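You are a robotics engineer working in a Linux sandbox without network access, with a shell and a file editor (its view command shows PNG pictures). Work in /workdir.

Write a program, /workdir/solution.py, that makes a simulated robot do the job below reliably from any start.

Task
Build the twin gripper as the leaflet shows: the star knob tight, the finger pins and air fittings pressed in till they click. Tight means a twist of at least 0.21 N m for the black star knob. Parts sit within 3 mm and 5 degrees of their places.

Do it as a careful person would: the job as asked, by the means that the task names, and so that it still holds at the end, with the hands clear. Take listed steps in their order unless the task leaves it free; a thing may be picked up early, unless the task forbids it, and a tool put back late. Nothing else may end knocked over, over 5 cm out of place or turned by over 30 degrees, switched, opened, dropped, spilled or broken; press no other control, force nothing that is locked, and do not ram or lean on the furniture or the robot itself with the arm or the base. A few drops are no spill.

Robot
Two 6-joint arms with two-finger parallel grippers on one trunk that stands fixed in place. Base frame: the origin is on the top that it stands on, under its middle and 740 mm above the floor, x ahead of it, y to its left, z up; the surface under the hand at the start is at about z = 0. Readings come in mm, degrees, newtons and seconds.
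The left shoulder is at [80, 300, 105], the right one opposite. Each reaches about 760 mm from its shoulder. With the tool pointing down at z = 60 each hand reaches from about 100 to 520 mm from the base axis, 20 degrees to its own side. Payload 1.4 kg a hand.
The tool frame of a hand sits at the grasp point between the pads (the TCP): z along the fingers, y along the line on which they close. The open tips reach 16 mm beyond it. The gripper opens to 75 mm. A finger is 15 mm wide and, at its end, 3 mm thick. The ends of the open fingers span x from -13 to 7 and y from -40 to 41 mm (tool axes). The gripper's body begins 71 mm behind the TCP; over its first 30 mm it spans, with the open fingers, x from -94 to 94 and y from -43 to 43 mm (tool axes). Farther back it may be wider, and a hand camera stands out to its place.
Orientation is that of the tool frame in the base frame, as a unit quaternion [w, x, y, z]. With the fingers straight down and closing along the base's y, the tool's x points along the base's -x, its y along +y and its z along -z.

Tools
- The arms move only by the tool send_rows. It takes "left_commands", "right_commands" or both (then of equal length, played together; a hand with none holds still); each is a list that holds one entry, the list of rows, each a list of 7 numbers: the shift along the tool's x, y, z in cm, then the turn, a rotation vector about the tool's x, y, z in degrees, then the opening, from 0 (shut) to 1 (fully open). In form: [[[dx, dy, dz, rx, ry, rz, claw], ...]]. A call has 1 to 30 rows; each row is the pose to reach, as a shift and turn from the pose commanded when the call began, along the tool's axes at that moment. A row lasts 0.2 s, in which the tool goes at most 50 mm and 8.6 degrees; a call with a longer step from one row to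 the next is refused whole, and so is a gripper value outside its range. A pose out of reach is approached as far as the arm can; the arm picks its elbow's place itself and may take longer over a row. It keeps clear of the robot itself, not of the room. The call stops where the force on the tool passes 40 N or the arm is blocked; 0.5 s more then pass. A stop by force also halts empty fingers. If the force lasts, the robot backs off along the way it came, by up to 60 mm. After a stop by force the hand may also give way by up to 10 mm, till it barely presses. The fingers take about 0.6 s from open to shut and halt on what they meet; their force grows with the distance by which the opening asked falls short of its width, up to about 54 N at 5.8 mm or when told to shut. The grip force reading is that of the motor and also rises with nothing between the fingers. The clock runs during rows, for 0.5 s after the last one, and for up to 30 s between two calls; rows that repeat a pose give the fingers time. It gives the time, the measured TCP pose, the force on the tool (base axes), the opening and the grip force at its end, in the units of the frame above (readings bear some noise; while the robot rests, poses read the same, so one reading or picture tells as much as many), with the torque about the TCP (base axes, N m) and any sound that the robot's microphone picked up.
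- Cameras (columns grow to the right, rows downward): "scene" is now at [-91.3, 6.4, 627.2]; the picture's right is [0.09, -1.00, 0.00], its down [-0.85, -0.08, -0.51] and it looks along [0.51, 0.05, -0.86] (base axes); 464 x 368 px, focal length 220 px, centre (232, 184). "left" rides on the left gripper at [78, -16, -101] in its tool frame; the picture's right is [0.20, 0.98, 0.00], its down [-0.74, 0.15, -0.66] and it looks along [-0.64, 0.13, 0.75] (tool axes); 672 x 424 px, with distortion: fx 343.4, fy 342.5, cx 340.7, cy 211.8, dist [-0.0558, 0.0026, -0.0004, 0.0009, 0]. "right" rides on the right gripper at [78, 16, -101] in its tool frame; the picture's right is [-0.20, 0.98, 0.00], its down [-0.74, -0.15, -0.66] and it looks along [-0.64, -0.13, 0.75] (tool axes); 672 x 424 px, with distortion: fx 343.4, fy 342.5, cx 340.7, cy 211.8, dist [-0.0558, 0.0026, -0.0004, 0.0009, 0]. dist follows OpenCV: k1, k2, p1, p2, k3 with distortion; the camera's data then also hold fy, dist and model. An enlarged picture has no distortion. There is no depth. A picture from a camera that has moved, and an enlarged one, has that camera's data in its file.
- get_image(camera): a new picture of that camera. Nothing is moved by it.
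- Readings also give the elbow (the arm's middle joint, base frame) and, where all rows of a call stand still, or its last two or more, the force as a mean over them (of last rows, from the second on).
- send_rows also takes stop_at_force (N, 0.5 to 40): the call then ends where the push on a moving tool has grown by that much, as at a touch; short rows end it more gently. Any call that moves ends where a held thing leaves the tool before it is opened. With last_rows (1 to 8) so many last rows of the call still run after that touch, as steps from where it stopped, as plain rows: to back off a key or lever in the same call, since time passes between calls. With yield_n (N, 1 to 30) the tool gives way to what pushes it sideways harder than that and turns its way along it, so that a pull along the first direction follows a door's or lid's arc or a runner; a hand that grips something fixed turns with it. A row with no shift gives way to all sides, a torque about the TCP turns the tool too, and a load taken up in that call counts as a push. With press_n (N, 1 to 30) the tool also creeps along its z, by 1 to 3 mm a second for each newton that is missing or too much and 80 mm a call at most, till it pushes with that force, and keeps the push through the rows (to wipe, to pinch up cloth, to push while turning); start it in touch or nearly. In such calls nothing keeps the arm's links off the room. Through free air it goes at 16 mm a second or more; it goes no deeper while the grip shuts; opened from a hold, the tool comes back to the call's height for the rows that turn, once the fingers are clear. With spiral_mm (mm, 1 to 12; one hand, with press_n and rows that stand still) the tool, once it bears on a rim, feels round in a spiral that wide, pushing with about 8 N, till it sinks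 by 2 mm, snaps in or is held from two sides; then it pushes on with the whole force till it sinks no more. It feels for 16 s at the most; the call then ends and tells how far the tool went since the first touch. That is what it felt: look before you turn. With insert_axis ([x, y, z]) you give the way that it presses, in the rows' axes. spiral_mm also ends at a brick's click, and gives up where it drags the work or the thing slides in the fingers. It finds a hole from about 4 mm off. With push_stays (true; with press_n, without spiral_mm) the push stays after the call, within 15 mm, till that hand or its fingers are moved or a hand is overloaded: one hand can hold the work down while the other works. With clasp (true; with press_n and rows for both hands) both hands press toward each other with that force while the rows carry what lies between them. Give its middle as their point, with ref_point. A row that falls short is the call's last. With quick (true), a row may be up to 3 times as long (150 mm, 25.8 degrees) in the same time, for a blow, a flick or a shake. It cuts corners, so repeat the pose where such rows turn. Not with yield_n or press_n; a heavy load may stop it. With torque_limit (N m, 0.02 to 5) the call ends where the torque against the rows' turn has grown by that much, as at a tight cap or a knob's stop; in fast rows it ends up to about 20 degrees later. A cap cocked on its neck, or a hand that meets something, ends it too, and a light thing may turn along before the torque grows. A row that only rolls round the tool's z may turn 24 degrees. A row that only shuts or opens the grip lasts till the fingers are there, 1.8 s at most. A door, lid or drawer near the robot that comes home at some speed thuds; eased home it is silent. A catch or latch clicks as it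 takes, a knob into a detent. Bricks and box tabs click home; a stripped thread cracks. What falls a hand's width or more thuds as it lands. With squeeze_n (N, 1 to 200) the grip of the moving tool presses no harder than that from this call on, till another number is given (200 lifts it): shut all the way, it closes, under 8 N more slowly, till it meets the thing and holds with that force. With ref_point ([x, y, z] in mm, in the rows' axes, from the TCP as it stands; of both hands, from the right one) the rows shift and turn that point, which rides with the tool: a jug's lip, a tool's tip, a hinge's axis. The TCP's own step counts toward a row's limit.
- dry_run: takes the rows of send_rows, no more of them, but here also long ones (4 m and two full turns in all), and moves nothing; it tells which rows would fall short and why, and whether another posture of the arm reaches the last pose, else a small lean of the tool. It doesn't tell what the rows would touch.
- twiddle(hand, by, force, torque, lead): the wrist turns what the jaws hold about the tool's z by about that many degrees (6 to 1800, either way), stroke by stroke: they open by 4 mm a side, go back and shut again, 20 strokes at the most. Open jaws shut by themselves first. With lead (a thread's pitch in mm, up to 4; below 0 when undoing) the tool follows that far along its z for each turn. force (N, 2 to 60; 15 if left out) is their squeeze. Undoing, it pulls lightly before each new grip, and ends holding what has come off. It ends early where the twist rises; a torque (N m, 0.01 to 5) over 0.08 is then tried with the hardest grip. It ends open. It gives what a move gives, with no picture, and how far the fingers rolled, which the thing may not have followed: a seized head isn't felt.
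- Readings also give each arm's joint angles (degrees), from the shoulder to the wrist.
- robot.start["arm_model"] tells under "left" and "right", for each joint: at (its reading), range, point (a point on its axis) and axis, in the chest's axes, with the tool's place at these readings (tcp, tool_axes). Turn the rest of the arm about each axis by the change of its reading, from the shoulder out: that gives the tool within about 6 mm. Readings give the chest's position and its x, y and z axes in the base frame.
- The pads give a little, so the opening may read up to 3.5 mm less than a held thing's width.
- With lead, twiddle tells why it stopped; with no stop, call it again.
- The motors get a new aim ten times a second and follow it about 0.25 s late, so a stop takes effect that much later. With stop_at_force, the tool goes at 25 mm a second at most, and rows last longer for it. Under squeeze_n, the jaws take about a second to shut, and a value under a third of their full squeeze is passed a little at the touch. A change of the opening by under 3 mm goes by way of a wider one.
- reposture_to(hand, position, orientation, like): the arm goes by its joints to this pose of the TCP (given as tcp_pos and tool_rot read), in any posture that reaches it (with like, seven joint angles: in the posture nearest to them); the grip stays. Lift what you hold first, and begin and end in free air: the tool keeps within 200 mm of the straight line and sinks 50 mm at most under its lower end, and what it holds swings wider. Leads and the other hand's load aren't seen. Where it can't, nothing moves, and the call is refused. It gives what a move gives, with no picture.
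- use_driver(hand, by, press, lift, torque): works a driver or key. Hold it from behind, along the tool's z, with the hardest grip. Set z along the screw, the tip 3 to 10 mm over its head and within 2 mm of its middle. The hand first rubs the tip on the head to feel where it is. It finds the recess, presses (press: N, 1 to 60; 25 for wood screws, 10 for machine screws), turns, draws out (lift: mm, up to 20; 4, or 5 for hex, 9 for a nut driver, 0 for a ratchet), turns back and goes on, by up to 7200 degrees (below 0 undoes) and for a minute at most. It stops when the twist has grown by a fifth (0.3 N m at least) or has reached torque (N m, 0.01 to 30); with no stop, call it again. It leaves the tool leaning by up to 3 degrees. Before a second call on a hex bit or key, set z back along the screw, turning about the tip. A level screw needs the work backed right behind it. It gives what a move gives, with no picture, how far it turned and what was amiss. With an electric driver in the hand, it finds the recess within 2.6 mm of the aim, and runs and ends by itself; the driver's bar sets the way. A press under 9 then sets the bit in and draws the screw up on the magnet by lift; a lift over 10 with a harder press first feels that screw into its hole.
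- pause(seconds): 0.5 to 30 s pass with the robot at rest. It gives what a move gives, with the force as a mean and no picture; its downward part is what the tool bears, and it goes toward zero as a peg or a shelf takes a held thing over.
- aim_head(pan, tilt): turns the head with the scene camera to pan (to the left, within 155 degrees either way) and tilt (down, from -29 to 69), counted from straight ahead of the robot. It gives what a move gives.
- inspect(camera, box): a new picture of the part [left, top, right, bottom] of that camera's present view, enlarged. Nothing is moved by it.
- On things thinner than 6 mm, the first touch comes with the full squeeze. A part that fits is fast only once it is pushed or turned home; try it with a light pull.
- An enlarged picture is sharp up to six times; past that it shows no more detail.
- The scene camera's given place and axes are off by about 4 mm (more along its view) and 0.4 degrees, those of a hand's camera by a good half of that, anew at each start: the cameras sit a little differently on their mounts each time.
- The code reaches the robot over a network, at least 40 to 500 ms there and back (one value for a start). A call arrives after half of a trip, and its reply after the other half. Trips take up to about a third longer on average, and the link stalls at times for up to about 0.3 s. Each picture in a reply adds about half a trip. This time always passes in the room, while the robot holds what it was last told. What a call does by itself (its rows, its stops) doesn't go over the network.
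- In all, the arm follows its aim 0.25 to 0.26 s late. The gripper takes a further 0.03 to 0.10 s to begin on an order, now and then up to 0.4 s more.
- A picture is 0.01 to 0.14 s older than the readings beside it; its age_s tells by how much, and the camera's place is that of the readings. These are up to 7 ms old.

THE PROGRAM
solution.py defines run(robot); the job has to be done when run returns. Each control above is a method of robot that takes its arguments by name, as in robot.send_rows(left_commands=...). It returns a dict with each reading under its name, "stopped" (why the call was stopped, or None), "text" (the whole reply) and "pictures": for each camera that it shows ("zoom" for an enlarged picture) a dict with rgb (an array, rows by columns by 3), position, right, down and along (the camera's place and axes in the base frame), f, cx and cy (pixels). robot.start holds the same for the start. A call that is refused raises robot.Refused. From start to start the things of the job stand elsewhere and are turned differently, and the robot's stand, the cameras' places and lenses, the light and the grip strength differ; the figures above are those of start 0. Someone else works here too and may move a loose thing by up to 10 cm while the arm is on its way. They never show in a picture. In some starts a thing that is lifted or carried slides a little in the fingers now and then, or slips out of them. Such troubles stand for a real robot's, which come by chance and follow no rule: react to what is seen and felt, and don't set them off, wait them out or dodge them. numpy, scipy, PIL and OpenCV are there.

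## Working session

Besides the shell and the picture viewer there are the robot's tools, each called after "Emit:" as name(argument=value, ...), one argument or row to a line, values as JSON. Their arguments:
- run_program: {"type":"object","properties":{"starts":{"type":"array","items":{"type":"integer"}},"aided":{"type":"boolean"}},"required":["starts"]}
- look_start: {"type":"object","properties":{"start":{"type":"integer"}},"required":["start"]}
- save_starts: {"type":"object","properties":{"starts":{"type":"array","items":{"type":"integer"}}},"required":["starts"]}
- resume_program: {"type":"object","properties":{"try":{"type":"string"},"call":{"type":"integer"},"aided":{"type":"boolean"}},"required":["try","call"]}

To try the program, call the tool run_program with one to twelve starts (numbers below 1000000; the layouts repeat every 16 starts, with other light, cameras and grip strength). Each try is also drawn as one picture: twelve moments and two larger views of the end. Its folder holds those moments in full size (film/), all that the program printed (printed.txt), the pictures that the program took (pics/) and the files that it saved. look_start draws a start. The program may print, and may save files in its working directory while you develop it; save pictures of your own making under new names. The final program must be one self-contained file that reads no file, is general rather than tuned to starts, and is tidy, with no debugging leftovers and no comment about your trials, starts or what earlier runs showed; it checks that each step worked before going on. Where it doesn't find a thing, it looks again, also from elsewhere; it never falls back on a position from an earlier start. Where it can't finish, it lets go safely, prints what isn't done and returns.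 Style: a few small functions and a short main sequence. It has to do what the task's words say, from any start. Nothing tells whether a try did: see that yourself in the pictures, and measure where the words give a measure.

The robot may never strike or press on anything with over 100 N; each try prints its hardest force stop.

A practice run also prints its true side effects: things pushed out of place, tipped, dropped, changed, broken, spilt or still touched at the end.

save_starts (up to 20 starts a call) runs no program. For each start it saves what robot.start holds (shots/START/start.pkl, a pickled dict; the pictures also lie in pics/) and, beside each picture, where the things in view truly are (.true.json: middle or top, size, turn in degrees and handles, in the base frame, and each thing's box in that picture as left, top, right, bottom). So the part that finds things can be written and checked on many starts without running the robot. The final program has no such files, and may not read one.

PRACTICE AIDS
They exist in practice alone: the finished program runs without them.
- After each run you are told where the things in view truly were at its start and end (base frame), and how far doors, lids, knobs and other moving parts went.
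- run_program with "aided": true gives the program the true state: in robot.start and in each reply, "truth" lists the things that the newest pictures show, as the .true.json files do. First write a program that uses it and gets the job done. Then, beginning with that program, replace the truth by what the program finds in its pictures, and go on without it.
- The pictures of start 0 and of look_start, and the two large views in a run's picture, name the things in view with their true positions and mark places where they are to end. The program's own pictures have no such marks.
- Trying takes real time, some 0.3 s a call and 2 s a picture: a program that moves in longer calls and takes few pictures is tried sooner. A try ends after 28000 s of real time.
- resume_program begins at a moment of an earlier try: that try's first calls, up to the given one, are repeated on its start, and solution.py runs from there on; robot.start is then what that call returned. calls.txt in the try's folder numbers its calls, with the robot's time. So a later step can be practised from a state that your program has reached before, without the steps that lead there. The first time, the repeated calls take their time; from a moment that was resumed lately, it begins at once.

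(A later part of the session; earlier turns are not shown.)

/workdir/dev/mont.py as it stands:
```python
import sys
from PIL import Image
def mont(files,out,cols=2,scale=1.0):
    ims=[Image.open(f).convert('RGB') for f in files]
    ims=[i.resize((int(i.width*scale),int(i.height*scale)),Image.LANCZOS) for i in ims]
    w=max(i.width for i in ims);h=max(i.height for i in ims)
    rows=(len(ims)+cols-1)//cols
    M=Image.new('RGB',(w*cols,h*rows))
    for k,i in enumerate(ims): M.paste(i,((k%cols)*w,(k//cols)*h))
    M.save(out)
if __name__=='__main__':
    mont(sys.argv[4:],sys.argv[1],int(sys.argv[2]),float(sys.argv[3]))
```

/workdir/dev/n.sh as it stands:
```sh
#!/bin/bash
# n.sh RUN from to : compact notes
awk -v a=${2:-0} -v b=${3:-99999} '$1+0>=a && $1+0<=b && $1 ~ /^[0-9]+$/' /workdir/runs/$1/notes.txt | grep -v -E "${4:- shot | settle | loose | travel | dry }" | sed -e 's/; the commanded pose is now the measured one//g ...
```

Emit:
run_program(
  starts=[53,54,55,56,57,58,59,60,61,62,63,64],
)

```text
start 53: the program ran to its end; ended at 1351 s after 695 calls; force stops 0; side effects: none; picture: runs/033_start53/film.png
truly, at the start (base frame, mm): blue gripper unit middle [246.0, 184.0, 25.0], turned 168.0 degrees; blue gripper unit middle [226.0, 355.0, 25.0], turned -122.0 degrees; red clamp bar middle [364.0, 195.0, 6.0], turned 67.0 degrees; orange finger pin middle [146.0, -118.0, 19.0], turned 89.0 degrees; orange finger pin middle [167.0, 66.0, 19.0], turned -92.0 degrees; orange finger pin middle [448.0, -158.0, 19.0], turned -40.0 degrees; orange finger pin middle [379.0, -108.0, 19.0], turned 80.0 degrees; black star knob middle [61.0, 142.0, 10.0], turned -153.0 degrees; brass air fitting middle [433.0, 99.0, 15.0], turned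 -39.0 degrees; green lens middle [320.0, -425.0, 19.0], turned -90.0 degrees; yellow lamp unit middle [235.0, -340.0, 19.0], turned -90.0 degrees; leaflet middle [568.0, 140.0, 133.0], turned -90.0 degrees; red lamp unit middle [325.0, -510.0, 19.0], turned -90.0 degrees; black terminal base middle [230.0, -510.0, 15.0], turned -90.0 degrees; leaflet middle [549.0, -630.0, 133.0], turned -90.0 degrees; scrap tray middle [235.0, 630.0, 14.0], turned -90.0 degrees
truly, at the end (base frame, mm): blue gripper unit middle [280.0, 119.0, 67.0], turned -89.0 degrees; blue gripper unit middle [280.0, 21.0, 67.0], turned 90.0 degrees; red clamp bar middle [280.0, 71.0, 59.0], turned 88.0 degrees; orange finger pin middle [291.0, 15.0, 102.0], turned 89.0 degrees; orange finger pin middle [269.0, 125.0, 102.0], turned -34.0 degrees; orange finger pin middle [291.0, 125.0, 102.0], turned -8.0 degrees; orange finger pin middle [269.0, 15.0, 102.0], turned 51.0 degrees; black star knob middle [280.0, 70.0, 75.0], turned -42.0 degrees; brass air fitting middle [243.0, 95.0, 37.0], turned -84.0 degrees; brass air fitting middle [243.0, 45.0, 37.0], turned -57.0 degrees; white top cap middle [225.0, -425.0, 9.0], turned -90.0 degrees; green lens middle [320.0, -425.0, 19.0], turned -90.0 degrees; yellow lamp unit middle [235.0, -340.0, 19.0], turned -90.0 degrees; black terminal base middle [230.0, -510.0, 15.0], turned -90.0 degrees; red lamp unit middle [325.0, -510.0, 19.0], turned -90.0 degrees; leaflet middle [549.0, -630.0, 133.0], turned -90.0 degrees
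Trouble: the left arm was stopped in row 5 (left hand): the held thing left the tool; the commanded pose is now the measured one.
Trouble: the clamp bar has gone.
The twin gripper is built.

start 54: the program ran to its end; ended at 1135 s after 618 calls; force stops 0; side effects: none; picture: runs/033_start54/film.png
truly, at the start (base frame, mm): blue gripper unit middle [392.0, 9.0, 25.0], turned -147.0 degrees; blue gripper unit middle [156.0, -7.0, 25.0], turned -166.0 degrees; red clamp bar middle [313.0, 217.0, 6.0], turned -170.0 degrees; orange finger pin middle [401.0, 90.0, 19.0], turned 75.0 degrees; orange finger pin middle [281.0, -32.0, 19.0], turned 76.0 degrees; orange finger pin middle [250.0, -258.0, 19.0], turned -138.0 degrees; orange finger pin middle [216.0, -5.0, 19.0], turned 87.0 degrees; black star knob middle [417.0, 239.0, 10.0], turned -177.0 degrees; brass air fitting middle [118.0, -131.0, 15.0], turned 158.0 degrees; brass air fitting middle [160.0, 56.0, 15.0], turned -55.0 degrees; green lens middle [320.0, -425.0, 19.0], turned -90.0 degrees; yellow lamp unit middle [235.0, -340.0, 19.0], turned -90.0 degrees; red lamp unit middle [325.0, -510.0, 19.0], turned -90.0 degrees; black terminal base middle [230.0, -510.0, 15.0], turned -90.0 degrees; leaflet middle [570.0, 33.0, 133.0], turned -94.0 degrees; leaflet middle [549.0, -630.0, 133.0], turned -90.0 degrees
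truly, at the end (base frame, mm): blue gripper unit middle [280.0, 21.0, 67.0], turned 90.0 degrees; blue gripper unit middle [280.0, 119.0, 67.0], turned -90.0 degrees; red clamp bar middle [280.0, 71.0, 59.0], turned 88.0 degrees; orange finger pin middle [269.0, 15.0, 102.0], turned 134.0 degrees; orange finger pin middle [291.0, 15.0, 102.0], turned 58.0 degrees; orange finger pin middle [291.0, 125.0, 102.0], turned -93.0 degrees; orange finger pin middle [269.0, 125.0, 102.0], turned -136.0 degrees; black star knob middle [280.0, 70.0, 75.0], turned -106.0 degrees; brass air fitting middle [243.0, 45.0, 37.0], turned -84.0 degrees; brass air fitting middle [243.0, 95.0, 37.0], turned -115.0 degrees; white top cap middle [225.0, -425.0, 9.0], turned -90.0 degrees; black terminal base middle [230.0, -510.0, 15.0], turned -90.0 degrees; green lens middle [320.0, -425.0, 19.0], turned -90.0 degrees; yellow lamp unit middle [235.0, -340.0, 19.0], turned -90.0 degrees; red lamp unit middle [325.0, -510.0, 19.0], turned -90.0 degrees; scrap tray middle [235.0, 630.0, 14.0], turned -90.0 degrees
Trouble: the left arm was stopped in row 8 (left hand): the held thing left the tool; the commanded pose is now the measured one.
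The twin gripper is built.

start 55: the program ran to its end; ended at 1231 s after 547 calls; force stops 0; side effects: none; picture: runs/033_start55/film.png
truly, at the start (base frame, mm): blue gripper unit middle [378.0, 201.0, 25.0], turned -158.0 degrees; blue gripper unit middle [157.0, -109.0, 25.0], turned 93.0 degrees; red clamp bar middle [103.0, 113.0, 6.0], turned 1.0 degrees; orange finger pin middle [169.0, -47.0, 19.0], turned -116.0 degrees; orange finger pin middle [381.0, 32.0, 19.0], turned 113.0 degrees; orange finger pin middle [397.0, -155.0, 19.0], turned 170.0 degrees; orange finger pin middle [382.0, -117.0, 19.0], turned 115.0 degrees; black star knob middle [44.0, -81.0, 10.0], turned -18.0 degrees; brass air fitting middle [139.0, -229.0, 15.0], turned -156.0 degrees; brass air fitting middle [264.0, -242.0, 15.0], turned 172.0 degrees; scrap tray middle [235.0, 430.0, 14.0], turned -90.0 degrees; leaflet middle [526.0, -94.0, 133.0], turned -89.0 degrees; leaflet middle [449.0, 590.0, 133.0], turned -90.0 degrees; yellow lamp unit middle [235.0, -540.0, 19.0], turned -90.0 degrees; green lens middle [320.0, -625.0, 19.0], turned -90.0 degrees; white top cap middle [225.0, -625.0, 9.0], turned -90.0 degrees
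truly, at the end (base frame, mm): blue gripper unit middle [280.0, -179.0, 67.0], turned 91.0 degrees; blue gripper unit middle [280.0, -81.0, 67.0], turned -90.0 degrees; red clamp bar middle [280.0, -131.0, 59.0], turned 89.0 degrees; orange finger pin middle [269.0, -75.0, 102.0], turned -175.0 degrees; orange finger pin middle [291.0, -185.0, 102.0], turned 101.0 degrees; orange finger pin middle [291.0, -75.0, 102.0], turned 169.0 degrees; orange finger pin middle [269.0, -185.0, 102.0], turned 39.0 degrees; black star knob middle [280.0, -130.0, 75.0], turned 35.0 degrees; brass air fitting middle [243.0, -155.0, 37.0], turned -95.0 degrees; brass air fitting middle [243.0, -105.0, 37.0], turned 27.0 degrees; scrap tray middle [235.0, 430.0, 14.0], turned -90.0 degrees; yellow lamp unit middle [235.0, -540.0, 19.0], turned -90.0 degrees; leaflet middle [449.0, 590.0, 133.0], turned -90.0 degrees; white top cap middle [225.0, -625.0, 9.0], turned -90.0 degrees; green lens middle [320.0, -625.0, 19.0], turned -90.0 degrees; black terminal base middle [230.0, -710.0, 15.0], turned -90.0 degrees
Trouble: the right arm was stopped in row 13 (right hand): the held thing left the tool; the commanded pose is now the measured one.
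The twin gripper is built.

start 56: the program ran to its end; ended at 1144 s after 783 calls; force stops 0; side effects: none; picture: runs/033_start56/film.png
truly, at the start (base frame, mm): blue gripper unit middle [190.0, 160.0, 25.0], turned 26.0 degrees; blue gripper unit middle [300.0, 256.0, 25.0], turned -165.0 degrees; red clamp bar middle [196.0, -94.0, 6.0], turned -42.0 degrees; orange finger pin middle [357.0, -162.0, 19.0], turned 119.0 degrees; black star knob middle [117.0, 9.0, 10.0], turned 156.0 degrees; leaflet middle [494.0, 72.0, 133.0], turned -91.0 degrees; white top cap middle [175.0, -475.0, 9.0], turned -90.0 degrees; red lamp unit middle [275.0, -560.0, 19.0], turned -90.0 degrees; black terminal base middle [180.0, -560.0, 15.0], turned -90.0 degrees; scrap tray middle [185.0, 580.0, 14.0], turned -90.0 degrees; leaflet middle [499.0, -680.0, 133.0], turned -90.0 degrees; leaflet middle [399.0, 740.0, 133.0], turned -90.0 degrees
truly, at the end (base frame, mm): blue gripper unit middle [230.0, 69.0, 67.0], turned -90.0 degrees; blue gripper unit middle [230.0, -29.0, 67.0], turned 90.0 degrees; red clamp bar middle [229.0, 20.0, 59.0], turned -91.0 degrees; orange finger pin middle [219.0, -35.0, 102.0], turned -32.0 degrees; orange finger pin middle [241.0, -35.0, 102.0], turned 180.0 degrees; orange finger pin middle [241.0, 75.0, 102.0], turned -24.0 degrees; orange finger pin middle [219.0, 75.0, 102.0], turned 87.0 degrees; black star knob middle [230.0, 20.0, 75.0], turned -138.0 degrees; brass air fitting middle [193.0, 45.0, 37.0], turned 84.0 degrees; brass air fitting middle [193.0, -5.0, 37.0], turned 115.0 degrees; green lens middle [270.0, -475.0, 19.0], turned -90.0 degrees; yellow lamp unit middle [185.0, -390.0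, 19.0], turned -90.0 degrees; white top cap middle [175.0, -475.0, 9.0], turned -90.0 degrees; red lamp unit middle [275.0, -560.0, 19.0], turned -90.0 degrees; black terminal base middle [180.0, -560.0, 15.0], turned -90.0 degrees; leaflet middle [399.0, 740.0, 133.0], turned -90.0 degrees
Trouble: the gripper unit is not where it was.
Trouble: the gripper unit is not where it was.
Trouble: the right hand is held back.
Trouble: there is no place for the air fitting.
Trouble: there is no place for the air fitting.
Trouble: there is no place for the air fitting.
The twin gripper is built.

start 57: the program ran to its end; ended at 1568 s after 859 calls; force stops 0; side effects: none; picture: runs/033_start57/film.png
truly, at the start (base frame, mm): blue gripper unit middle [421.0, 74.0, 25.0], turned -100.0 degrees; blue gripper unit middle [456.0, 323.0, 25.0], turned -72.0 degrees; red clamp bar middle [264.0, 187.0, 6.0], turned -154.0 degrees; orange finger pin middle [232.0, -75.0, 19.0], turned 150.0 degrees; black star knob middle [265.0, 388.0, 10.0], turned -90.0 degrees; brass air fitting middle [393.0, -19.0, 15.0], turned -69.0 degrees; brass air fitting middle [289.0, -74.0, 15.0], turned -134.0 degrees; yellow lamp unit middle [235.0, -390.0, 19.0], turned -90.0 degrees; green lens middle [320.0, -475.0, 19.0], turned -90.0 degrees; leaflet middle [585.0, 33.0, 133.0], turned -93.0 degrees; scrap tray middle [235.0, 580.0, 14.0], turned -90.0 degrees; leaflet middle [549.0, -680.0, 133.0], turned -90.0 degrees; leaflet middle [449.0, 740.0, 133.0], turned -90.0 degrees
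truly, at the end (base frame, mm): blue gripper unit middle [280.0, 69.0, 67.0], turned -90.0 degrees; blue gripper unit middle [280.0, -29.0, 67.0], turned 90.0 degrees; red clamp bar middle [280.0, 21.0, 59.0], turned 89.0 degrees; orange finger pin middle [291.0, 75.0, 102.0], turned 23.0 degrees; orange finger pin middle [291.0, -35.0, 102.0], turned 76.0 degrees; orange finger pin middle [269.0, 75.0, 102.0], turned -45.0 degrees; orange finger pin middle [269.0, -35.0, 102.0], turned 16.0 degrees; black star knob middle [280.0, 20.0, 75.0], turned -108.0 degrees; brass air fitting middle [243.0, 45.0, 37.0], turned 130.0 degrees; brass air fitting middle [243.0, -5.0, 37.0], turned 107.0 degrees; yellow lamp unit middle [235.0, -390.0, 19.0], turned -90.0 degrees; white top cap middle [225.0, -475.0, 9.0], turned -90.0 degrees; green lens middle [320.0, -475.0, 19.0], turned -90.0 degrees; black terminal base middle [230.0, -560.0, 15.0], turned -90.0 degrees; red lamp unit middle [325.0, -560.0, 19.0], turned -90.0 degrees; scrap tray middle [235.0, 580.0, 14.0], turned -90.0 degrees
Trouble: the right arm was stopped in row 9 (right hand): the held thing left the tool; the commanded pose is now the measured one.
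Trouble: the left hand is held back.
Trouble: the left arm was stopped in row 10 (left hand): the held thing left the tool; the commanded pose is now the measured one.
The twin gripper is built.

start 58: the program ran to its end; ended at 1174 s after 521 calls; force stops 0; side effects: none; picture: runs/033_start58/film.png
truly, at the start (base frame, mm): blue gripper unit middle [97.0, 91.0, 25.0], turned 64.0 degrees; blue gripper unit middle [321.0, 469.0, 25.0], turned 123.0 degrees; red clamp bar middle [359.0, 307.0, 6.0], turned 64.0 degrees; orange finger pin middle [464.0, -165.0, 19.0], turned 11.0 degrees; orange finger pin middle [380.0, 201.0, 19.0], turned 19.0 degrees; black star knob middle [456.0, 180.0, 10.0], turned 170.0 degrees; brass air fitting middle [375.0, 165.0, 15.0], turned -63.0 degrees; green lens middle [320.0, -375.0, 19.0], turned -90.0 degrees; yellow lamp unit middle [235.0, -290.0, 19.0], turned -90.0 degrees; red lamp unit middle [325.0, -460.0, 19.0], turned -90.0 degrees; white top cap middle [225.0, -375.0, 9.0], turned -90.0 degrees; leaflet middle [592.0, 61.0, 133.0], turned -90.0 degrees; leaflet middle [549.0, -580.0, 133.0], turned -90.0 degrees; scrap tray middle [235.0, 680.0, 14.0], turned -90.0 degrees
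truly, at the end (base frame, mm): blue gripper unit middle [280.0, 71.0, 67.0], turned 90.0 degrees; blue gripper unit middle [280.0, 169.0, 67.0], turned -90.0 degrees; red clamp bar middle [279.0, 120.0, 59.0], turned -91.0 degrees; orange finger pin middle [291.0, 65.0, 102.0], turned 56.0 degrees; orange finger pin middle [269.0, 65.0, 102.0], turned 32.0 degrees; orange finger pin middle [269.0, 175.0, 102.0], turned -14.0 degrees; orange finger pin middle [291.0, 175.0, 102.0], turned -178.0 degrees; black star knob middle [280.0, 120.0, 75.0], turned -174.0 degrees; brass air fitting middle [243.0, 145.0, 37.0], turned -171.0 degrees; brass air fitting middle [243.0, 95.0, 37.0], turned 74.0 degrees; black terminal base middle [230.0, -460.0, 15.0], turned -90.0 degrees; white top cap middle [225.0, -375.0, 9.0], turned -90.0 degrees; green lens middle [320.0, -375.0, 19.0], turned -90.0 degrees; red lamp unit middle [325.0, -460.0, 19.0], turned -90.0 degrees; yellow lamp unit middle [235.0, -290.0, 19.0], turned -90.0 degrees; scrap tray middle [235.0, 680.0, 14.0], turned -90.0 degrees
Trouble: the star knob is not where it was.
The twin gripper is built.

start 59: the program ran to its end; ended at 997 s after 570 calls; force stops 0; side effects: none; picture: runs/033_start59/film.png
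truly, at the start (base frame, mm): blue gripper unit middle [126.0, 132.0, 25.0], turned 26.0 degrees; blue gripper unit middle [336.0, 317.0, 25.0], turned -97.0 degrees; red clamp bar middle [175.0, 248.0, 6.0], turned -65.0 degrees; orange finger pin middle [267.0, -23.0, 19.0], turned 97.0 degrees; orange finger pin middle [391.0, -165.0, 19.0], turned 173.0 degrees; black star knob middle [268.0, 361.0, 10.0], turned -116.0 degrees; green lens middle [320.0, -325.0, 19.0], turned -90.0 degrees; leaflet middle [561.0, 236.0, 133.0], turned -85.0 degrees; red lamp unit middle [325.0, -410.0, 19.0], turned -90.0 degrees; yellow lamp unit middle [235.0, -240.0, 19.0], turned -90.0 degrees; white top cap middle [225.0, -325.0, 9.0], turned -90.0 degrees; leaflet middle [549.0, -530.0, 133.0], turned -90.0 degrees
truly, at the end (base frame, mm): blue gripper unit middle [280.0, 220.0, 67.0], turned -89.0 degrees; blue gripper unit middle [280.0, 121.0, 67.0], turned 90.0 degrees; red clamp bar middle [280.0, 171.0, 59.0], turned -91.0 degrees; orange finger pin middle [291.0, 225.0, 102.0], turned 106.0 degrees; orange finger pin middle [269.0, 225.0, 102.0], turned 143.0 degrees; orange finger pin middle [291.0, 115.0, 102.0], turned -158.0 degrees; orange finger pin middle [269.0, 115.0, 102.0], turned -49.0 degrees; black star knob middle [280.0, 170.0, 75.0], turned -115.0 degrees; brass air fitting middle [243.0, 195.0, 37.0], turned -147.0 degrees; black terminal base middle [230.0, -410.0, 15.0], turned -90.0 degrees; red lamp unit middle [325.0, -410.0, 19.0], turned -90.0 degrees; white top cap middle [225.0, -325.0, 9.0], turned -90.0 degrees; green lens middle [320.0, -325.0, 19.0], turned -90.0 degrees; yellow lamp unit middle [235.0, -240.0, 19.0], turned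 -90.0 degrees; leaflet middle [549.0, -530.0, 133.0], turned -90.0 degrees; scrap tray middle [235.0, 730.0, 14.0], turned -90.0 degrees
The twin gripper is built.

start 60: the program ran to its end; ended at 516 s after 216 calls; force stops 0; side effects: none; picture: runs/033_start60/film.png
truly, at the start (base frame, mm): blue gripper unit middle [371.0, 209.0, 25.0], turned 83.0 degrees; blue gripper unit middle [250.0, 363.0, 25.0], turned 69.0 degrees; red clamp bar middle [124.0, 171.0, 6.0], turned 106.0 degrees; orange finger pin middle [412.0, -197.0, 19.0], turned -123.0 degrees; orange finger pin middle [421.0, -73.0, 19.0], turned 2.0 degrees; brass air fitting middle [372.0, -139.0, 15.0], turned -156.0 degrees; green lens middle [320.0, -375.0, 19.0], turned -90.0 degrees; yellow lamp unit middle [235.0, -290.0, 19.0], turned -90.0 degrees; red lamp unit middle [325.0, -460.0, 19.0], turned -90.0 degrees; white top cap middle [225.0, -375.0, 9.0], turned -90.0 degrees; leaflet middle [570.0, 137.0, 133.0], turned -87.0 degrees; leaflet middle [549.0, -580.0, 133.0], turned -90.0 degrees; scrap tray middle [235.0, 680.0, 14.0], turned -90.0 degrees
truly, at the end (base frame, mm): blue gripper unit middle [280.0, 170.0, 67.0], turned -90.0 degrees; blue gripper unit middle [280.0, 70.0, 67.0], turned 90.0 degrees; red clamp bar middle [280.0, 120.0, 60.0], turned 90.0 degrees; brass air fitting middle [273.0, 229.0, 15.0], turned 95.0 degrees; black terminal base middle [230.0, -460.0, 15.0], turned -90.0 degrees; white top cap middle [225.0, -375.0, 9.0], turned -90.0 degrees; red lamp unit middle [325.0, -460.0, 19.0], turned -90.0 degrees; green lens middle [320.0, -375.0, 19.0], turned -89.0 degrees; yellow lamp unit middle [235.0, -290.0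, 19.0], turned -90.0 degrees; leaflet middle [549.0, -580.0, 133.0], turned -90.0 degrees; leaflet middle [570.0, 137.0, 133.0], turned -87.0 degrees
Trouble: the star knob has gone.
Trouble: the star knob cannot be reached.
Trouble: the star knob cannot be reached.
Trouble: the star knob cannot be reached.
Trouble: the star knob cannot be reached.
Trouble: the star knob cannot be reached.
Trouble: the star knob cannot be reached.
Trouble: the star knob cannot be reached.
Trouble: the star knob cannot be reached.
Trouble: the star knob cannot be reached.
Trouble: the star knob cannot be reached.
Trouble: the star knob cannot be reached.
Trouble: the star knob cannot be reached.
Trouble: the star knob cannot be reached.
Trouble: the star knob cannot be reached.
Trouble: the star knob cannot be reached.
Trouble: the star knob cannot be reached.
Trouble: the star knob cannot be reached.
Trouble: the star knob cannot be reached.
Trouble: the star knob cannot be reached.
Not done: 1 x star knob, 4 x finger pin, 2 x air fitting, tightening the star knob

start 61: the program ran to its end; ended at 1396 s after 710 calls; force stops 0; side effects: none; picture: runs/033_start61/film.png
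truly, at the start (base frame, mm): blue gripper unit middle [309.0, 142.0, 25.0], turned -172.0 degrees; blue gripper unit middle [228.0, 102.0, 25.0], turned 99.0 degrees; red clamp bar middle [200.0, -116.0, 6.0], turned 149.0 degrees; orange finger pin middle [447.0, -92.0, 19.0], turned 126.0 degrees; black star knob middle [59.0, 107.0, 10.0], turned 119.0 degrees; green lens middle [320.0, -525.0, 19.0], turned -90.0 degrees; scrap tray middle [235.0, 530.0, 14.0], turned -90.0 degrees; white top cap middle [225.0, -525.0, 9.0], turned -90.0 degrees; leaflet middle [586.0, 35.0, 133.0], turned -87.0 degrees; red lamp unit middle [325.0, -610.0, 19.0], turned -90.0 degrees; black terminal base middle [230.0, -610.0, 15.0], turned -90.0 degrees; leaflet middle [449.0, 690.0, 133.0], turned -90.0 degrees
truly, at the end (base frame, mm): blue gripper unit middle [280.0, -79.0, 67.0], turned 91.0 degrees; blue gripper unit middle [280.0, 19.0, 67.0], turned -90.0 degrees; red clamp bar middle [281.0, -30.0, 59.0], turned 89.0 degrees; orange finger pin middle [291.0, 25.0, 102.0], turned -175.0 degrees; orange finger pin middle [269.0, -85.0, 102.0], turned 128.0 degrees; orange finger pin middle [269.0, 25.0, 102.0], turned 97.0 degrees; black star knob middle [280.0, -30.0, 75.0], turned -153.0 degrees; brass air fitting middle [243.0, -5.0, 37.0], turned 74.0 degrees; brass air fitting middle [243.0, -55.0, 37.0], turned -112.0 degrees; yellow lamp unit middle [235.0, -440.0, 19.0], turned -90.0 degrees; white top cap middle [225.0, -525.0, 9.0], turned -90.0 degrees; green lens middle [320.0, -525.0, 19.0], turned -90.0 degrees; scrap tray middle [235.0, 530.0, 14.0], turned -90.0 degrees; black terminal base middle [230.0, -610.0, 15.0], turned -90.0 degrees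; red lamp unit middle [325.0, -610.0, 19.0], turned -90.0 degrees; leaflet middle [449.0, 690.0, 133.0], turned -90.0 degrees
Trouble: the star knob was not seen in the fingers.
Trouble: the star knob was not seen in the fingers.
The twin gripper is built.

start 62: the program ran to its end; ended at 1218 s after 631 calls; force stops 0; side effects: none; picture: runs/033_start62/film.png
truly, at the start (base frame, mm): blue gripper unit middle [310.0, 96.0, 25.0], turned -71.0 degrees; blue gripper unit middle [109.0, 146.0, 25.0], turned -129.0 degrees; red clamp bar middle [374.0, 191.0, 6.0], turned 116.0 degrees; orange finger pin middle [441.0, -337.0, 19.0], turned -92.0 degrees; black star knob middle [122.0, -34.0, 10.0], turned 22.0 degrees; brass air fitting middle [401.0, -254.0, 15.0], turned -156.0 degrees; scrap tray middle [235.0, 430.0, 14.0], turned -90.0 degrees; leaflet middle [588.0, -102.0, 133.0], turned -92.0 degrees; leaflet middle [449.0, 590.0, 133.0], turned -90.0 degrees; yellow lamp unit middle [235.0, -540.0, 19.0], turned -90.0 degrees; green lens middle [320.0, -625.0, 19.0], turned -90.0 degrees; white top cap middle [225.0, -625.0, 9.0], turned -90.0 degrees; red lamp unit middle [325.0, -710.0, 19.0], turned -90.0 degrees
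truly, at the end (base frame, mm): blue gripper unit middle [280.0, -81.0, 67.0], turned -90.0 degrees; blue gripper unit middle [280.0, -179.0, 67.0], turned 90.0 degrees; red clamp bar middle [281.0, -130.0, 59.0], turned 89.0 degrees; orange finger pin middle [291.0, -185.0, 102.0], turned 72.0 degrees; orange finger pin middle [269.0, -185.0, 102.0], turned 103.0 degrees; orange finger pin middle [269.0, -75.0, 102.0], turned -80.0 degrees; orange finger pin middle [291.0, -75.0, 102.0], turned -9.0 degrees; black star knob middle [280.0, -130.0, 75.0], turned 73.0 degrees; brass air fitting middle [243.0, -105.0, 37.0], turned 126.0 degrees; brass air fitting middle [243.0, -155.0, 37.0], turned -40.0 degrees; scrap tray middle [235.0, 430.0, 14.0], turned -90.0 degrees; yellow lamp unit middle [235.0, -540.0, 19.0], turned -90.0 degrees; white top cap middle [225.0, -625.0, 9.0], turned -90.0 degrees; green lens middle [320.0, -625.0, 19.0], turned -90.0 degrees; leaflet middle [449.0, 590.0, 133.0], turned -90.0 degrees; black terminal base middle [230.0, -710.0, 15.0], turned -90.0 degrees
Trouble: the clamp bar has gone.
Trouble: the star knob was not seen in the fingers.
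The twin gripper is built.

start 63: the program ran to its end; ended at 1202 s after 846 calls; force stops 0; side effects: none; picture: runs/033_start63/film.png
truly, at the start (base frame, mm): blue gripper unit middle [262.0, 156.0, 25.0], turned -89.0 degrees; blue gripper unit middle [129.0, 51.0, 25.0], turned 115.0 degrees; red clamp bar middle [405.0, 187.0, 6.0], turned -71.0 degrees; orange finger pin middle [441.0, -78.0, 19.0], turned -169.0 degrees; orange finger pin middle [386.0, -180.0, 19.0], turned 127.0 degrees; black star knob middle [161.0, 205.0, 10.0], turned -42.0 degrees; yellow lamp unit middle [235.0, -390.0, 19.0], turned -90.0 degrees; green lens middle [320.0, -475.0, 19.0], turned -90.0 degrees; leaflet middle [566.0, -81.0, 133.0], turned -90.0 degrees; black terminal base middle [230.0, -560.0, 15.0], turned -90.0 degrees; scrap tray middle [235.0, 580.0, 14.0], turned -90.0 degrees; leaflet middle [549.0, -680.0, 133.0], turned -90.0 degrees; leaflet middle [449.0, 740.0, 133.0], turned -90.0 degrees
truly, at the end (base frame, mm): blue gripper unit middle [280.0, -29.0, 67.0], turned 90.0 degrees; blue gripper unit middle [280.0, 69.0, 67.0], turned -89.0 degrees; red clamp bar middle [281.0, 20.0, 59.0], turned -91.0 degrees; orange finger pin middle [291.0, -35.0, 102.0], turned -49.0 degrees; orange finger pin middle [269.0, -35.0, 102.0], turned 131.0 degrees; orange finger pin middle [291.0, 75.0, 102.0], turned 32.0 degrees; orange finger pin middle [269.0, 75.0, 102.0], turned 100.0 degrees; black star knob middle [280.0, 20.0, 75.0], turned -47.0 degrees; brass air fitting middle [243.0, 45.0, 37.0], turned 121.0 degrees; brass air fitting middle [243.0, -5.0, 37.0], turned -138.0 degrees; yellow lamp unit middle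 [235.0, -390.0, 19.0], turned -90.0 degrees; white top cap middle [225.0, -475.0, 9.0], turned -90.0 degrees; green lens middle [320.0, -475.0, 19.0], turned -90.0 degrees; black terminal base middle [230.0, -560.0, 15.0], turned -90.0 degrees; red lamp unit middle [325.0, -560.0, 19.0], turned -90.0 degrees; scrap tray middle [235.0, 580.0, 14.0], turned -90.0 degrees
The twin gripper is built.

start 64: the program ran to its end; ended at 1177 s after 548 calls; force stops 0; side effects: none; picture: runs/033_start64/film.png
truly, at the start (base frame, mm): blue gripper unit middle [265.0, 334.0, 25.0], turned 36.0 degrees; blue gripper unit middle [186.0, 198.0, 25.0], turned 143.0 degrees; red clamp bar middle [389.0, -52.0, 6.0], turned -66.0 degrees; black star knob middle [409.0, 53.0, 10.0], turned -87.0 degrees; green lens middle [320.0, -425.0, 19.0], turned -90.0 degrees; yellow lamp unit middle [235.0, -340.0, 19.0], turned -90.0 degrees; red lamp unit middle [325.0, -510.0, 19.0], turned -90.0 degrees; leaflet middle [550.0, -56.0, 133.0], turned -93.0 degrees; black terminal base middle [230.0, -510.0, 15.0], turned -90.0 degrees; leaflet middle [549.0, -630.0, 133.0], turned -90.0 degrees; scrap tray middle [235.0, 630.0, 14.0], turned -90.0 degrees
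truly, at the end (base frame, mm): blue gripper unit middle [280.0, 119.0, 67.0], turned -90.0 degrees; blue gripper unit middle [280.0, 21.0, 67.0], turned 91.0 degrees; red clamp bar middle [280.0, 69.0, 59.0], turned -92.0 degrees; orange finger pin middle [291.0, 15.0, 102.0], turned -38.0 degrees; orange finger pin middle [269.0, 125.0, 102.0], turned 51.0 degrees; orange finger pin middle [291.0, 125.0, 102.0], turned -121.0 degrees; orange finger pin middle [269.0, 15.0, 102.0], turned 64.0 degrees; black star knob middle [280.0, 70.0, 75.0], turned 22.0 degrees; brass air fitting middle [243.0, 95.0, 37.0], turned -80.0 degrees; brass air fitting middle [243.0, 45.0, 37.0], turned -21.0 degrees; white top cap middle [225.0, -425.0, 9.0], turned -90.0 degrees; green lens middle [320.0, -425.0, 19.0], turned -90.0 degrees; black terminal base middle [230.0, -510.0, 15.0], turned -90.0 degrees; yellow lamp unit middle [235.0, -340.0, 19.0], turned -90.0 degrees; red lamp unit middle [325.0, -510.0, 19.0], turned -90.0 degrees; leaflet middle [549.0, -630.0, 133.0], turned -90.0 degrees
The twin gripper is built.
```

```bash
cd /workdir; dev/n.sh 033_start60 180 216 "settle|approach| dry " 260 | head -50; ls runs/033_start60/*.jpg | tail -8; grep -m1 loose runs/033_start60/notes.txt
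```

```text
 187 TAP clamp bar 0 [-0.29 -0.38 -0.12 -0.19 -0.26 12.16]
 188 push False [0.4, -1.0, -0.9]
 191 sight clamp bar 0.84 0.82 [-0.36 0.3 0.03 -1.55 0.65 1.02]
 191 shot 31 sight
 191 seated [-0.36 0.3 0.03 -1.55 0.65 1.02]
 191 travel right [ 248.4 -432.02 190. ] 1 -1.64
 194 PLAN star knob None right ('right', 50, 30.5, 0) 3.17 [ 240.41 -450.08 16.29]
 195 travel right [ 246.65 -445.18 75. ] 1 0.00
 197 loose knob 240,-450,16 s0.76 t90; pin 132,-184,18 s0.93 t0; pin 345,-27,18 s0.92 t0; pin 422,-74,18 s0.86 t0; pin 413,-199,18 s0.86 t0; ting 372,-141,15 s0.84 t0; ting 272,229,15 s0.76 t0
 197 shot 32 glance
 200 sight star knob 0.12 0.33 [-0.87 -6.72 27.01 6.62 4.51 -0.55]
 200 shot 33 sight
 200 TROUBLE the star knob has gone
 201 travel right [ 248.4 -432.02 190. ] 1 -0.42
 214 loose knob 278,220,13 s0.58 t45; pin 130,-186,18 s0.91 t0; pin 421,-75,18 s0.89 t0; pin 412,-200,18 s0.89 t0; pin 345,-28,18 s0.88 t0; ting 272,227,15 s0.86 t0; ting 371,-142,15 s0.86 t0
 216 TROUBLE the star knob cannot be reached
 216 TROUBLE the star knob cannot be reached
 216 TROUBLE the star knob cannot be reached
 216 TROUBLE the star knob cannot be reached
 216 TROUBLE the star knob cannot be reached
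 216 TROUBLE the star knob cannot be reached
 216 TROUBLE the star knob cannot be reached
 216 TROUBLE the star knob cannot be reached
 216 TROUBLE the star knob cannot be reached
 216 TROUBLE the star knob cannot be reached
 216 TROUBLE the star knob cannot be reached
 216 TROUBLE the star knob cannot be reached
 216 TROUBLE the star knob cannot be reached
 216 TROUBLE the star knob cannot be reached
 216 TROUBLE the star knob cannot be reached
 216 TROUBLE the star knob cannot be reached
 216 TROUBLE the star knob cannot be reached
 216 TROUBLE the star knob cannot be reached
 216 TROUBLE the star knob cannot be reached
 216 END 515.50 1510.35
runs/033_start60/v026_sight.jpg
runs/033_start60/v027_load.jpg
runs/033_start60/v028_seat.jpg
runs/033_start60/v029_load.jpg
runs/033_start60/v030_seat.jpg
runs/033_start60/v031_sight.jpg
runs/033_start60/v032_glance.jpg
runs/033_start60/v033_sight.jpg
  21 loose unit 249,362,25 s0.92 t0; unit 371,207,25 s0.92 t0;  bar 122,168,5 s0.95 t0;  pin 131,-185,18 s0.93 t0;  pin 346,-28,18 s0.91 t0;  pin 421,-75,18 s0.91 t0;  pin 413,-199,18 s0.87 t0; ting 273,228,15 s0.86 t0; ting 372,-142,15 s0.83 t0
```

```bash
cd /workdir; grep -E "loose" runs/033_start60/notes.txt | cut -c1-120; grep -h "PLAN star" runs/024_start44/notes.txt; ls runs/033_start60/pics | head -40 | tr '\n' ' '; cat runs/033_start60/calls.txt | head -30 | cut -c1-120
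```

```text
  21 loose unit 249,362,25 s0.92 t0; unit 371,207,25 s0.92 t0;  bar 122,168,5 s0.95 t0;  pin 131,-185,18 s0.93 t0;  pin 
  58 loose unit 250,362,25 s0.92 t0; unit 371,208,25 s0.91 t0;  bar 124,169,5 s0.95 t0; knob 240,-450,16 s0.76 t90;  pin
  65 loose unit 249,363,27 s0.90 t1; unit 371,208,25 s0.91 t0;  bar 124,169,5 s0.95 t0; knob 240,-450,16 s0.76 t90;  pin
 105 loose unit 371,207,26 s0.94 t1;  bar 124,169,5 s0.95 t0; knob 240,-450,16 s0.76 t90;  pin 132,-184,18 s0.93 t0;  pi
 154 loose  bar 121,168,8 s0.83 t0; knob 240,-450,16 s0.76 t90;  pin 132,-184,18 s0.93 t0;  pin 345,-27,18 s0.92 t0;  pi
 197 loose knob 240,-450,16 s0.76 t90;  pin 132,-184,18 s0.93 t0;  pin 345,-27,18 s0.92 t0;  pin 422,-74,18 s0.86 t0;  p
 214 loose knob 278,220,13 s0.58 t45;  pin 130,-186,18 s0.91 t0;  pin 421,-75,18 s0.89 t0;  pin 412,-200,18 s0.89 t0;  p
 191 PLAN star knob None left (-20, 0) 3.72 [129.56 375.54  10.3 ]
 231 PLAN star knob 0 left (0, 0) 0.12 [301.16 299.76  13.17]
000_left.json 000_left.png 000_right.json 000_right.png 000_scene.json 000_scene.png 008_scene.json 008_scene.png 010_scene.json 010_scene.png 012_scene.json 012_scene.png 014_scene.json 014_scene.png 015_zoom.json 015_zoom.png 016_zoom.json 016_zoom.png 017_zoom.json 017_zoom.png 018_zoom.json 018_zoom.png 019_zoom.json 019_zoom.png 020_zoom.json 020_zoom.png 025_zoom.json 025_zoom.png 030_zoom.json 030_zoom.png 033_zoom.json 033_zoom.png 035_zoom.json 035_zoom.png 038_zoom.json 038_zoom.png 041_zoom.json 041_zoom.png 047_zoom.json 047_zoom.png 1 3.8 s send_rows
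2 7.6 s send_rows
3 11.4 s send_rows
4 15.4 s send_rows
5 17.1 s aim_head
6 17.5 s get_image
7 20.1 s aim_head
8 20.4 s get_image
9 22.5 s aim_head
10 22.8 s get_image
11 24.4 s aim_head
12 24.8 s get_image
13 25.2 s inspect
14 25.6 s inspect
15 26.0 s inspect
16 26.5 s inspect
17 26.9 s inspect
18 27.3 s inspect
19 32.6 s send_rows
20 37.9 s send_rows
21 44.4 s inspect
22 78.1 s send_rows
23 81.7 s send_rows
24 82.0 s inspect
25 85.7 s send_rows
26 86.0 s inspect
27 89.6 s send_rows
28 89.8 s inspect
29 92.7 s send_rows
30 93.0 s inspect
```

```bash
cd /workdir/runs/033_start60/pics; python3 ../../../dev/mont.py /tmp/m.png 3 1.2 020_zoom.png 019_zoom.png 018_zoom.png 017_zoom.png 016_zoom.png 015_zoom.png; ls | grep png | tail -22 | tr '\n' ' '
```

```text
131_zoom.png 144_zoom.png 145_zoom.png 150_zoom.png 151_zoom.png 174_zoom.png 182_zoom.png 185_zoom.png 195_zoom.png 196_zoom.png 198_zoom.png 199_zoom.png 221_zoom.png 228_zoom.png 231_zoom.png 240_scene.png 241_zoom.png 242_zoom.png 243_zoom.png 244_zoom.png 245_zoom.png 246_zoom.png 
```

View /tmp/m.png

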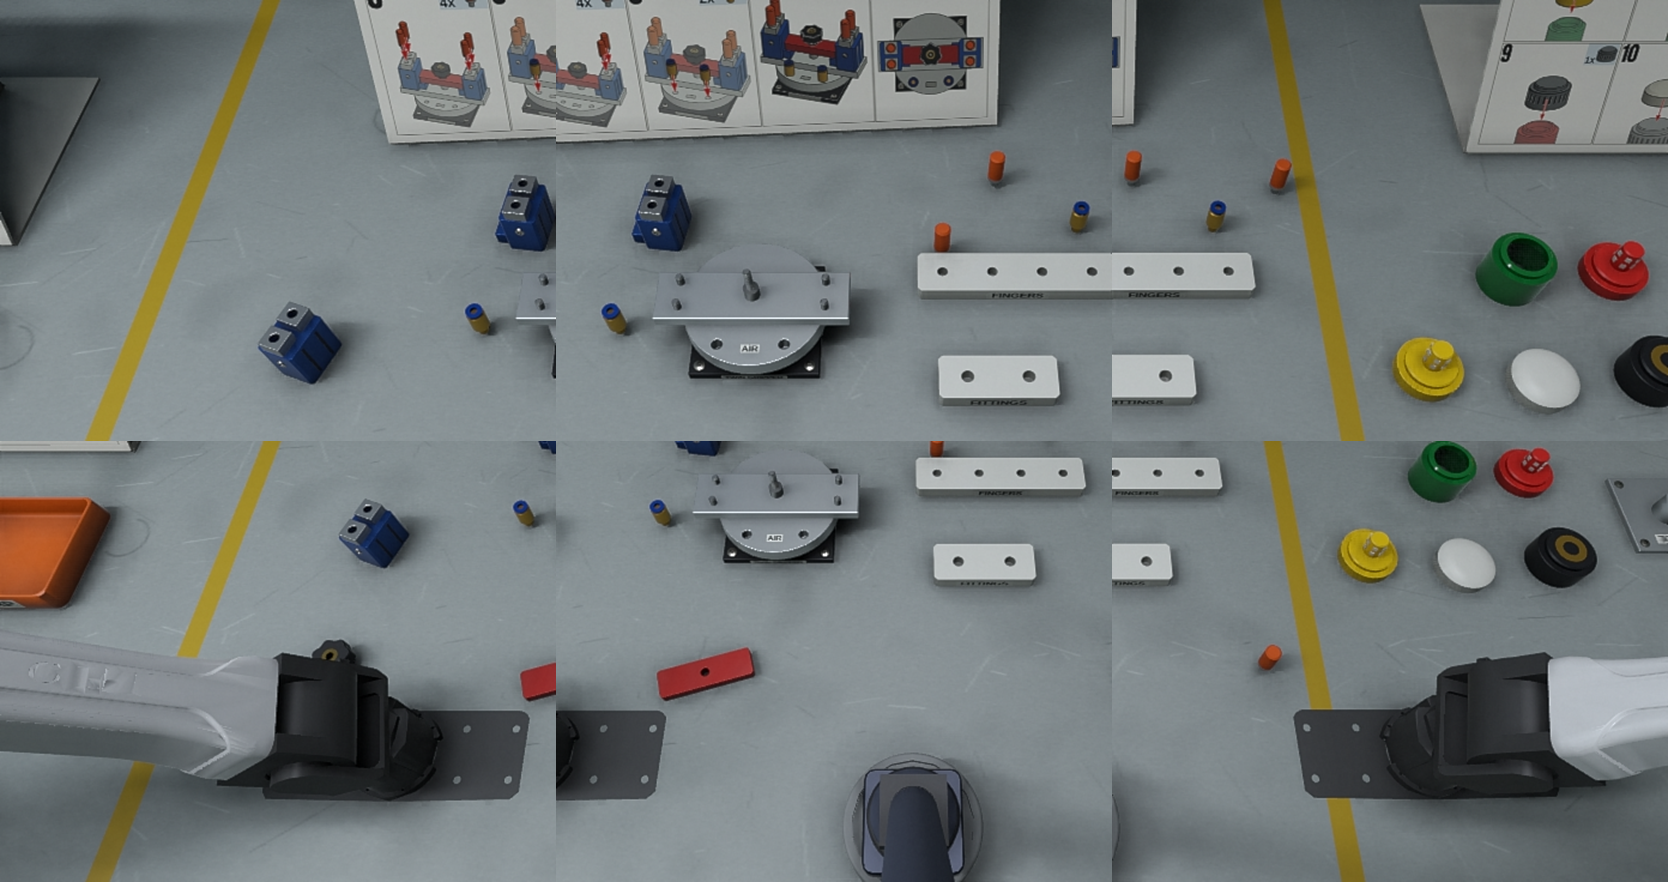

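```bash
cd /workdir; python3 - <<'E'
import glob,re,collections
for f in sorted(glob.glob('runs/02[89]*/notes.txt')+glob.glob('runs/03*/notes.txt')):
    seen=set()
    for l in open(f):
        if ' loose ' in l:
            for k,x,y,z,s,t in re.findall(r'(\w+) (-?\d+),(-?\d+),(-?\d+) s([\d.]+) t(\d+)',l):
                if float(s)<0.73 and (k,x,y,s) not in seen:
                    seen.add((k,x,y,s)); print(f[5:16],l.split()[0],k,x,y,z,s,t)
E
grep -E "loose" runs/024_start44/notes.txt | cut -c1-140 | head -5
```

```text
028_start46 91 pin 372 -48 5 0.62 90
028_start46 711 ting 207 31 15 0.70 0
028_start49 64 knob 239 289 13 0.65 0
028_start49 270 knob 239 289 12 0.71 0
028_start49 587 ting 225 46 16 0.72 0
028_start51 359 ting 148 110 15 0.64 0
029_start47 84 knob 157 206 11 0.66 0
029_start47 407 knob 157 205 13 0.68 0
029_start47 558 knob 128 240 13 0.64 180
029_start48 51 ting 206 138 16 0.68 0
029_start48 78 ting 193 72 7 0.60 90
029_start48 117 ting 166 20 15 0.65 0
029_start48 141 ting 203 77 7 0.66 90
029_start48 290 ting 202 75 7 0.65 90
029_start48 317 ting 202 73 7 0.65 90
029_start48 342 ting 203 77 7 0.62 90
029_start48 370 ting 202 75 7 0.66 90
029_start48 401 ting 201 73 7 0.65 90
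029_start48 548 ting 203 77 7 0.68 90
029_start48 651 knob 406 54 11 0.70 0
029_start48 676 knob 428 111 10 0.71 180
029_start48 706 knob 429 109 10 0.62 180
029_start48 724 knob 429 113 10 0.71 180
029_start48 724 ting 203 77 7 0.64 90
029_start48 729 knob 428 111 11 0.59 180
029_start48 746 knob 428 111 10 0.69 180
029_start48 746 ting 202 75 7 0.68 90
029_start48 768 ting 202 73 7 0.66 90
029_start48 774 knob 429 109 10 0.58 179
029_start48 792 knob 429 113 10 0.70 180
029_start48 792 ting 203 77 7 0.65 90
029_start48 797 knob 427 111 11 0.62 180
029_start48 836 ting 202 73 7 0.69 90
029_start48 842 knob 429 108 11 0.60 180
029_start48 860 ting 203 77 7 0.67 90
029_start48 865 knob 427 111 11 0.60 180
029_start48 882 knob 428 111 10 0.70 180
029_start48 882 ting 202 75 7 0.70 90
029_start48 887 knob 426 111 11 0.61 180
029_start50 138 knob 214 160 10 0.67 0
029_start50 312 bar 331 -491 6 0.68 0
029_start50 552 knob 229 162 13 0.68 54
029_start50 577 knob 233 163 13 0.65 54
029_start50 602 knob 231 161 13 0.65 54
029_start50 626 knob 230 162 13 0.65 54
029_start50 676 knob 232 162 13 0.64 54
029_start50 700 knob 230 161 13 0.67 54
029_start50 802 knob 435 212 14 0.60 54
029_start50 808 knob 435 210 14 0.62 54
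029_start50 1120 knob 120 30 10 0.62 0
030_start52 164 knob 101 26 12 0.71 0
030_start52 198 knob 101 26 12 0.72 0
030_start52 198 ting 188 23 15 0.71 0
030_start52 205 knob 105 31 17 0.64 90
030_start52 228 knob 103 25 11 0.67 0
030_start52 606 ting 187 22 15 0.69 0
031_start47 106 knob 298 162 15 0.67 89
031_start47 132 knob 294 163 15 0.61 90
031_start47 137 knob 297 161 16 0.64 89
031_start47 215 knob 251 162 15 0.54 45
031_start47 233 knob 253 162 13 0.70 45
031_start47 239 knob 251 163 15 0.54 45
031_start47 517 knob 164 -59 11 0.64 0
031_start47 789 knob 164 -60 11 0.61 0
032_start48 12 ting 203 77 7 0.67 90
032_start48 465 ting 199 74 7 0.70 90
032_start48 484 ting 169 21 15 0.70 0
032_start48 484 ting 203 73 7 0.66 90
033_start53 248 knob 62 134 13 0.71 0
033_start55 177 knob 41 -79 12 0.65 0
033_start55 205 knob 101 -101 11 0.66 0
033_start56 188 knob 111 6 10 0.62 0
033_start56 188 pin 241 117 6 0.57 90
033_start56 393 ting 271 -59 15 0.63 0
033_start57 21 knob 265 389 10 0.72 0
033_start57 488 ting 288 -75 15 0.58 0
033_start59 121 knob 270 358 11 0.69 0
033_start59 156 ting 203 81 15 0.65 0
033_start59 241 knob 271 357 11 0.69 0
033_start60 214 knob 278 220 13 0.58 45
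033_start61 163 knob 51 114 12 0.71 0
033_start61 250 knob 52 113 12 0.56 0
033_start61 323 knob 163 -106 11 0.67 0
033_start61 323 pin 123 7 19 0.63 0
033_start61 391 knob 163 -60 11 0.63 0
033_start62 52 unit 107 144 29 0.68 1
033_start62 222 knob 124 -35 11 0.61 0
033_start62 292 knob 164 -15 12 0.61 0
033_start62 292 ting 285 -11 15 0.70 0
033_start62 464 ting 288 -10 14 0.69 0
033_start63 296 knob 159 206 13 0.66 0
033_start63 483 knob 165 -15 10 0.66 0
033_start64 175 knob 409 51 10 0.68 0
033_start64 443 ting 167 18 15 0.69 0
  21 loose unit 250,368,25 s0.94 t1; unit 369,212,25 s0.92 t0;  bar 121,175,5 s0.95 t0;  pin 341,-23,18 s0.93 t0;  pin 416,-70,18 s0.92 t0; 
  58 loose unit 248,366,25 s0.93 t1; unit 367,210,25 s0.91 t0;  bar 120,173,5 s0.95 t0;  pin 414,-71,19 s0.95 t0;  pin 125,-179,18 s0.94 t0;
  62 loose unit 248,366,25 s0.93 t1; unit 367,210,25 s0.91 t0;  bar 120,173,5 s0.95 t0;  pin 414,-71,19 s0.95 t0;  pin 125,-179,18 s0.94 t0;
  64 loose unit 246,371,25 s0.86 t0; unit 365,213,25 s0.84 t1;  bar 120,173,5 s0.95 t0; knob 130,376,10 s0.76 t0;  pin 414,-71,19 s0.95 t0; 
  69 loose unit 248,372,28 s0.89 t1; unit 365,213,25 s0.84 t1;  bar 120,173,5 s0.95 t0; knob 130,376,10 s0.76 t0;  pin 414,-71,19 s0.95 t0; 
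```

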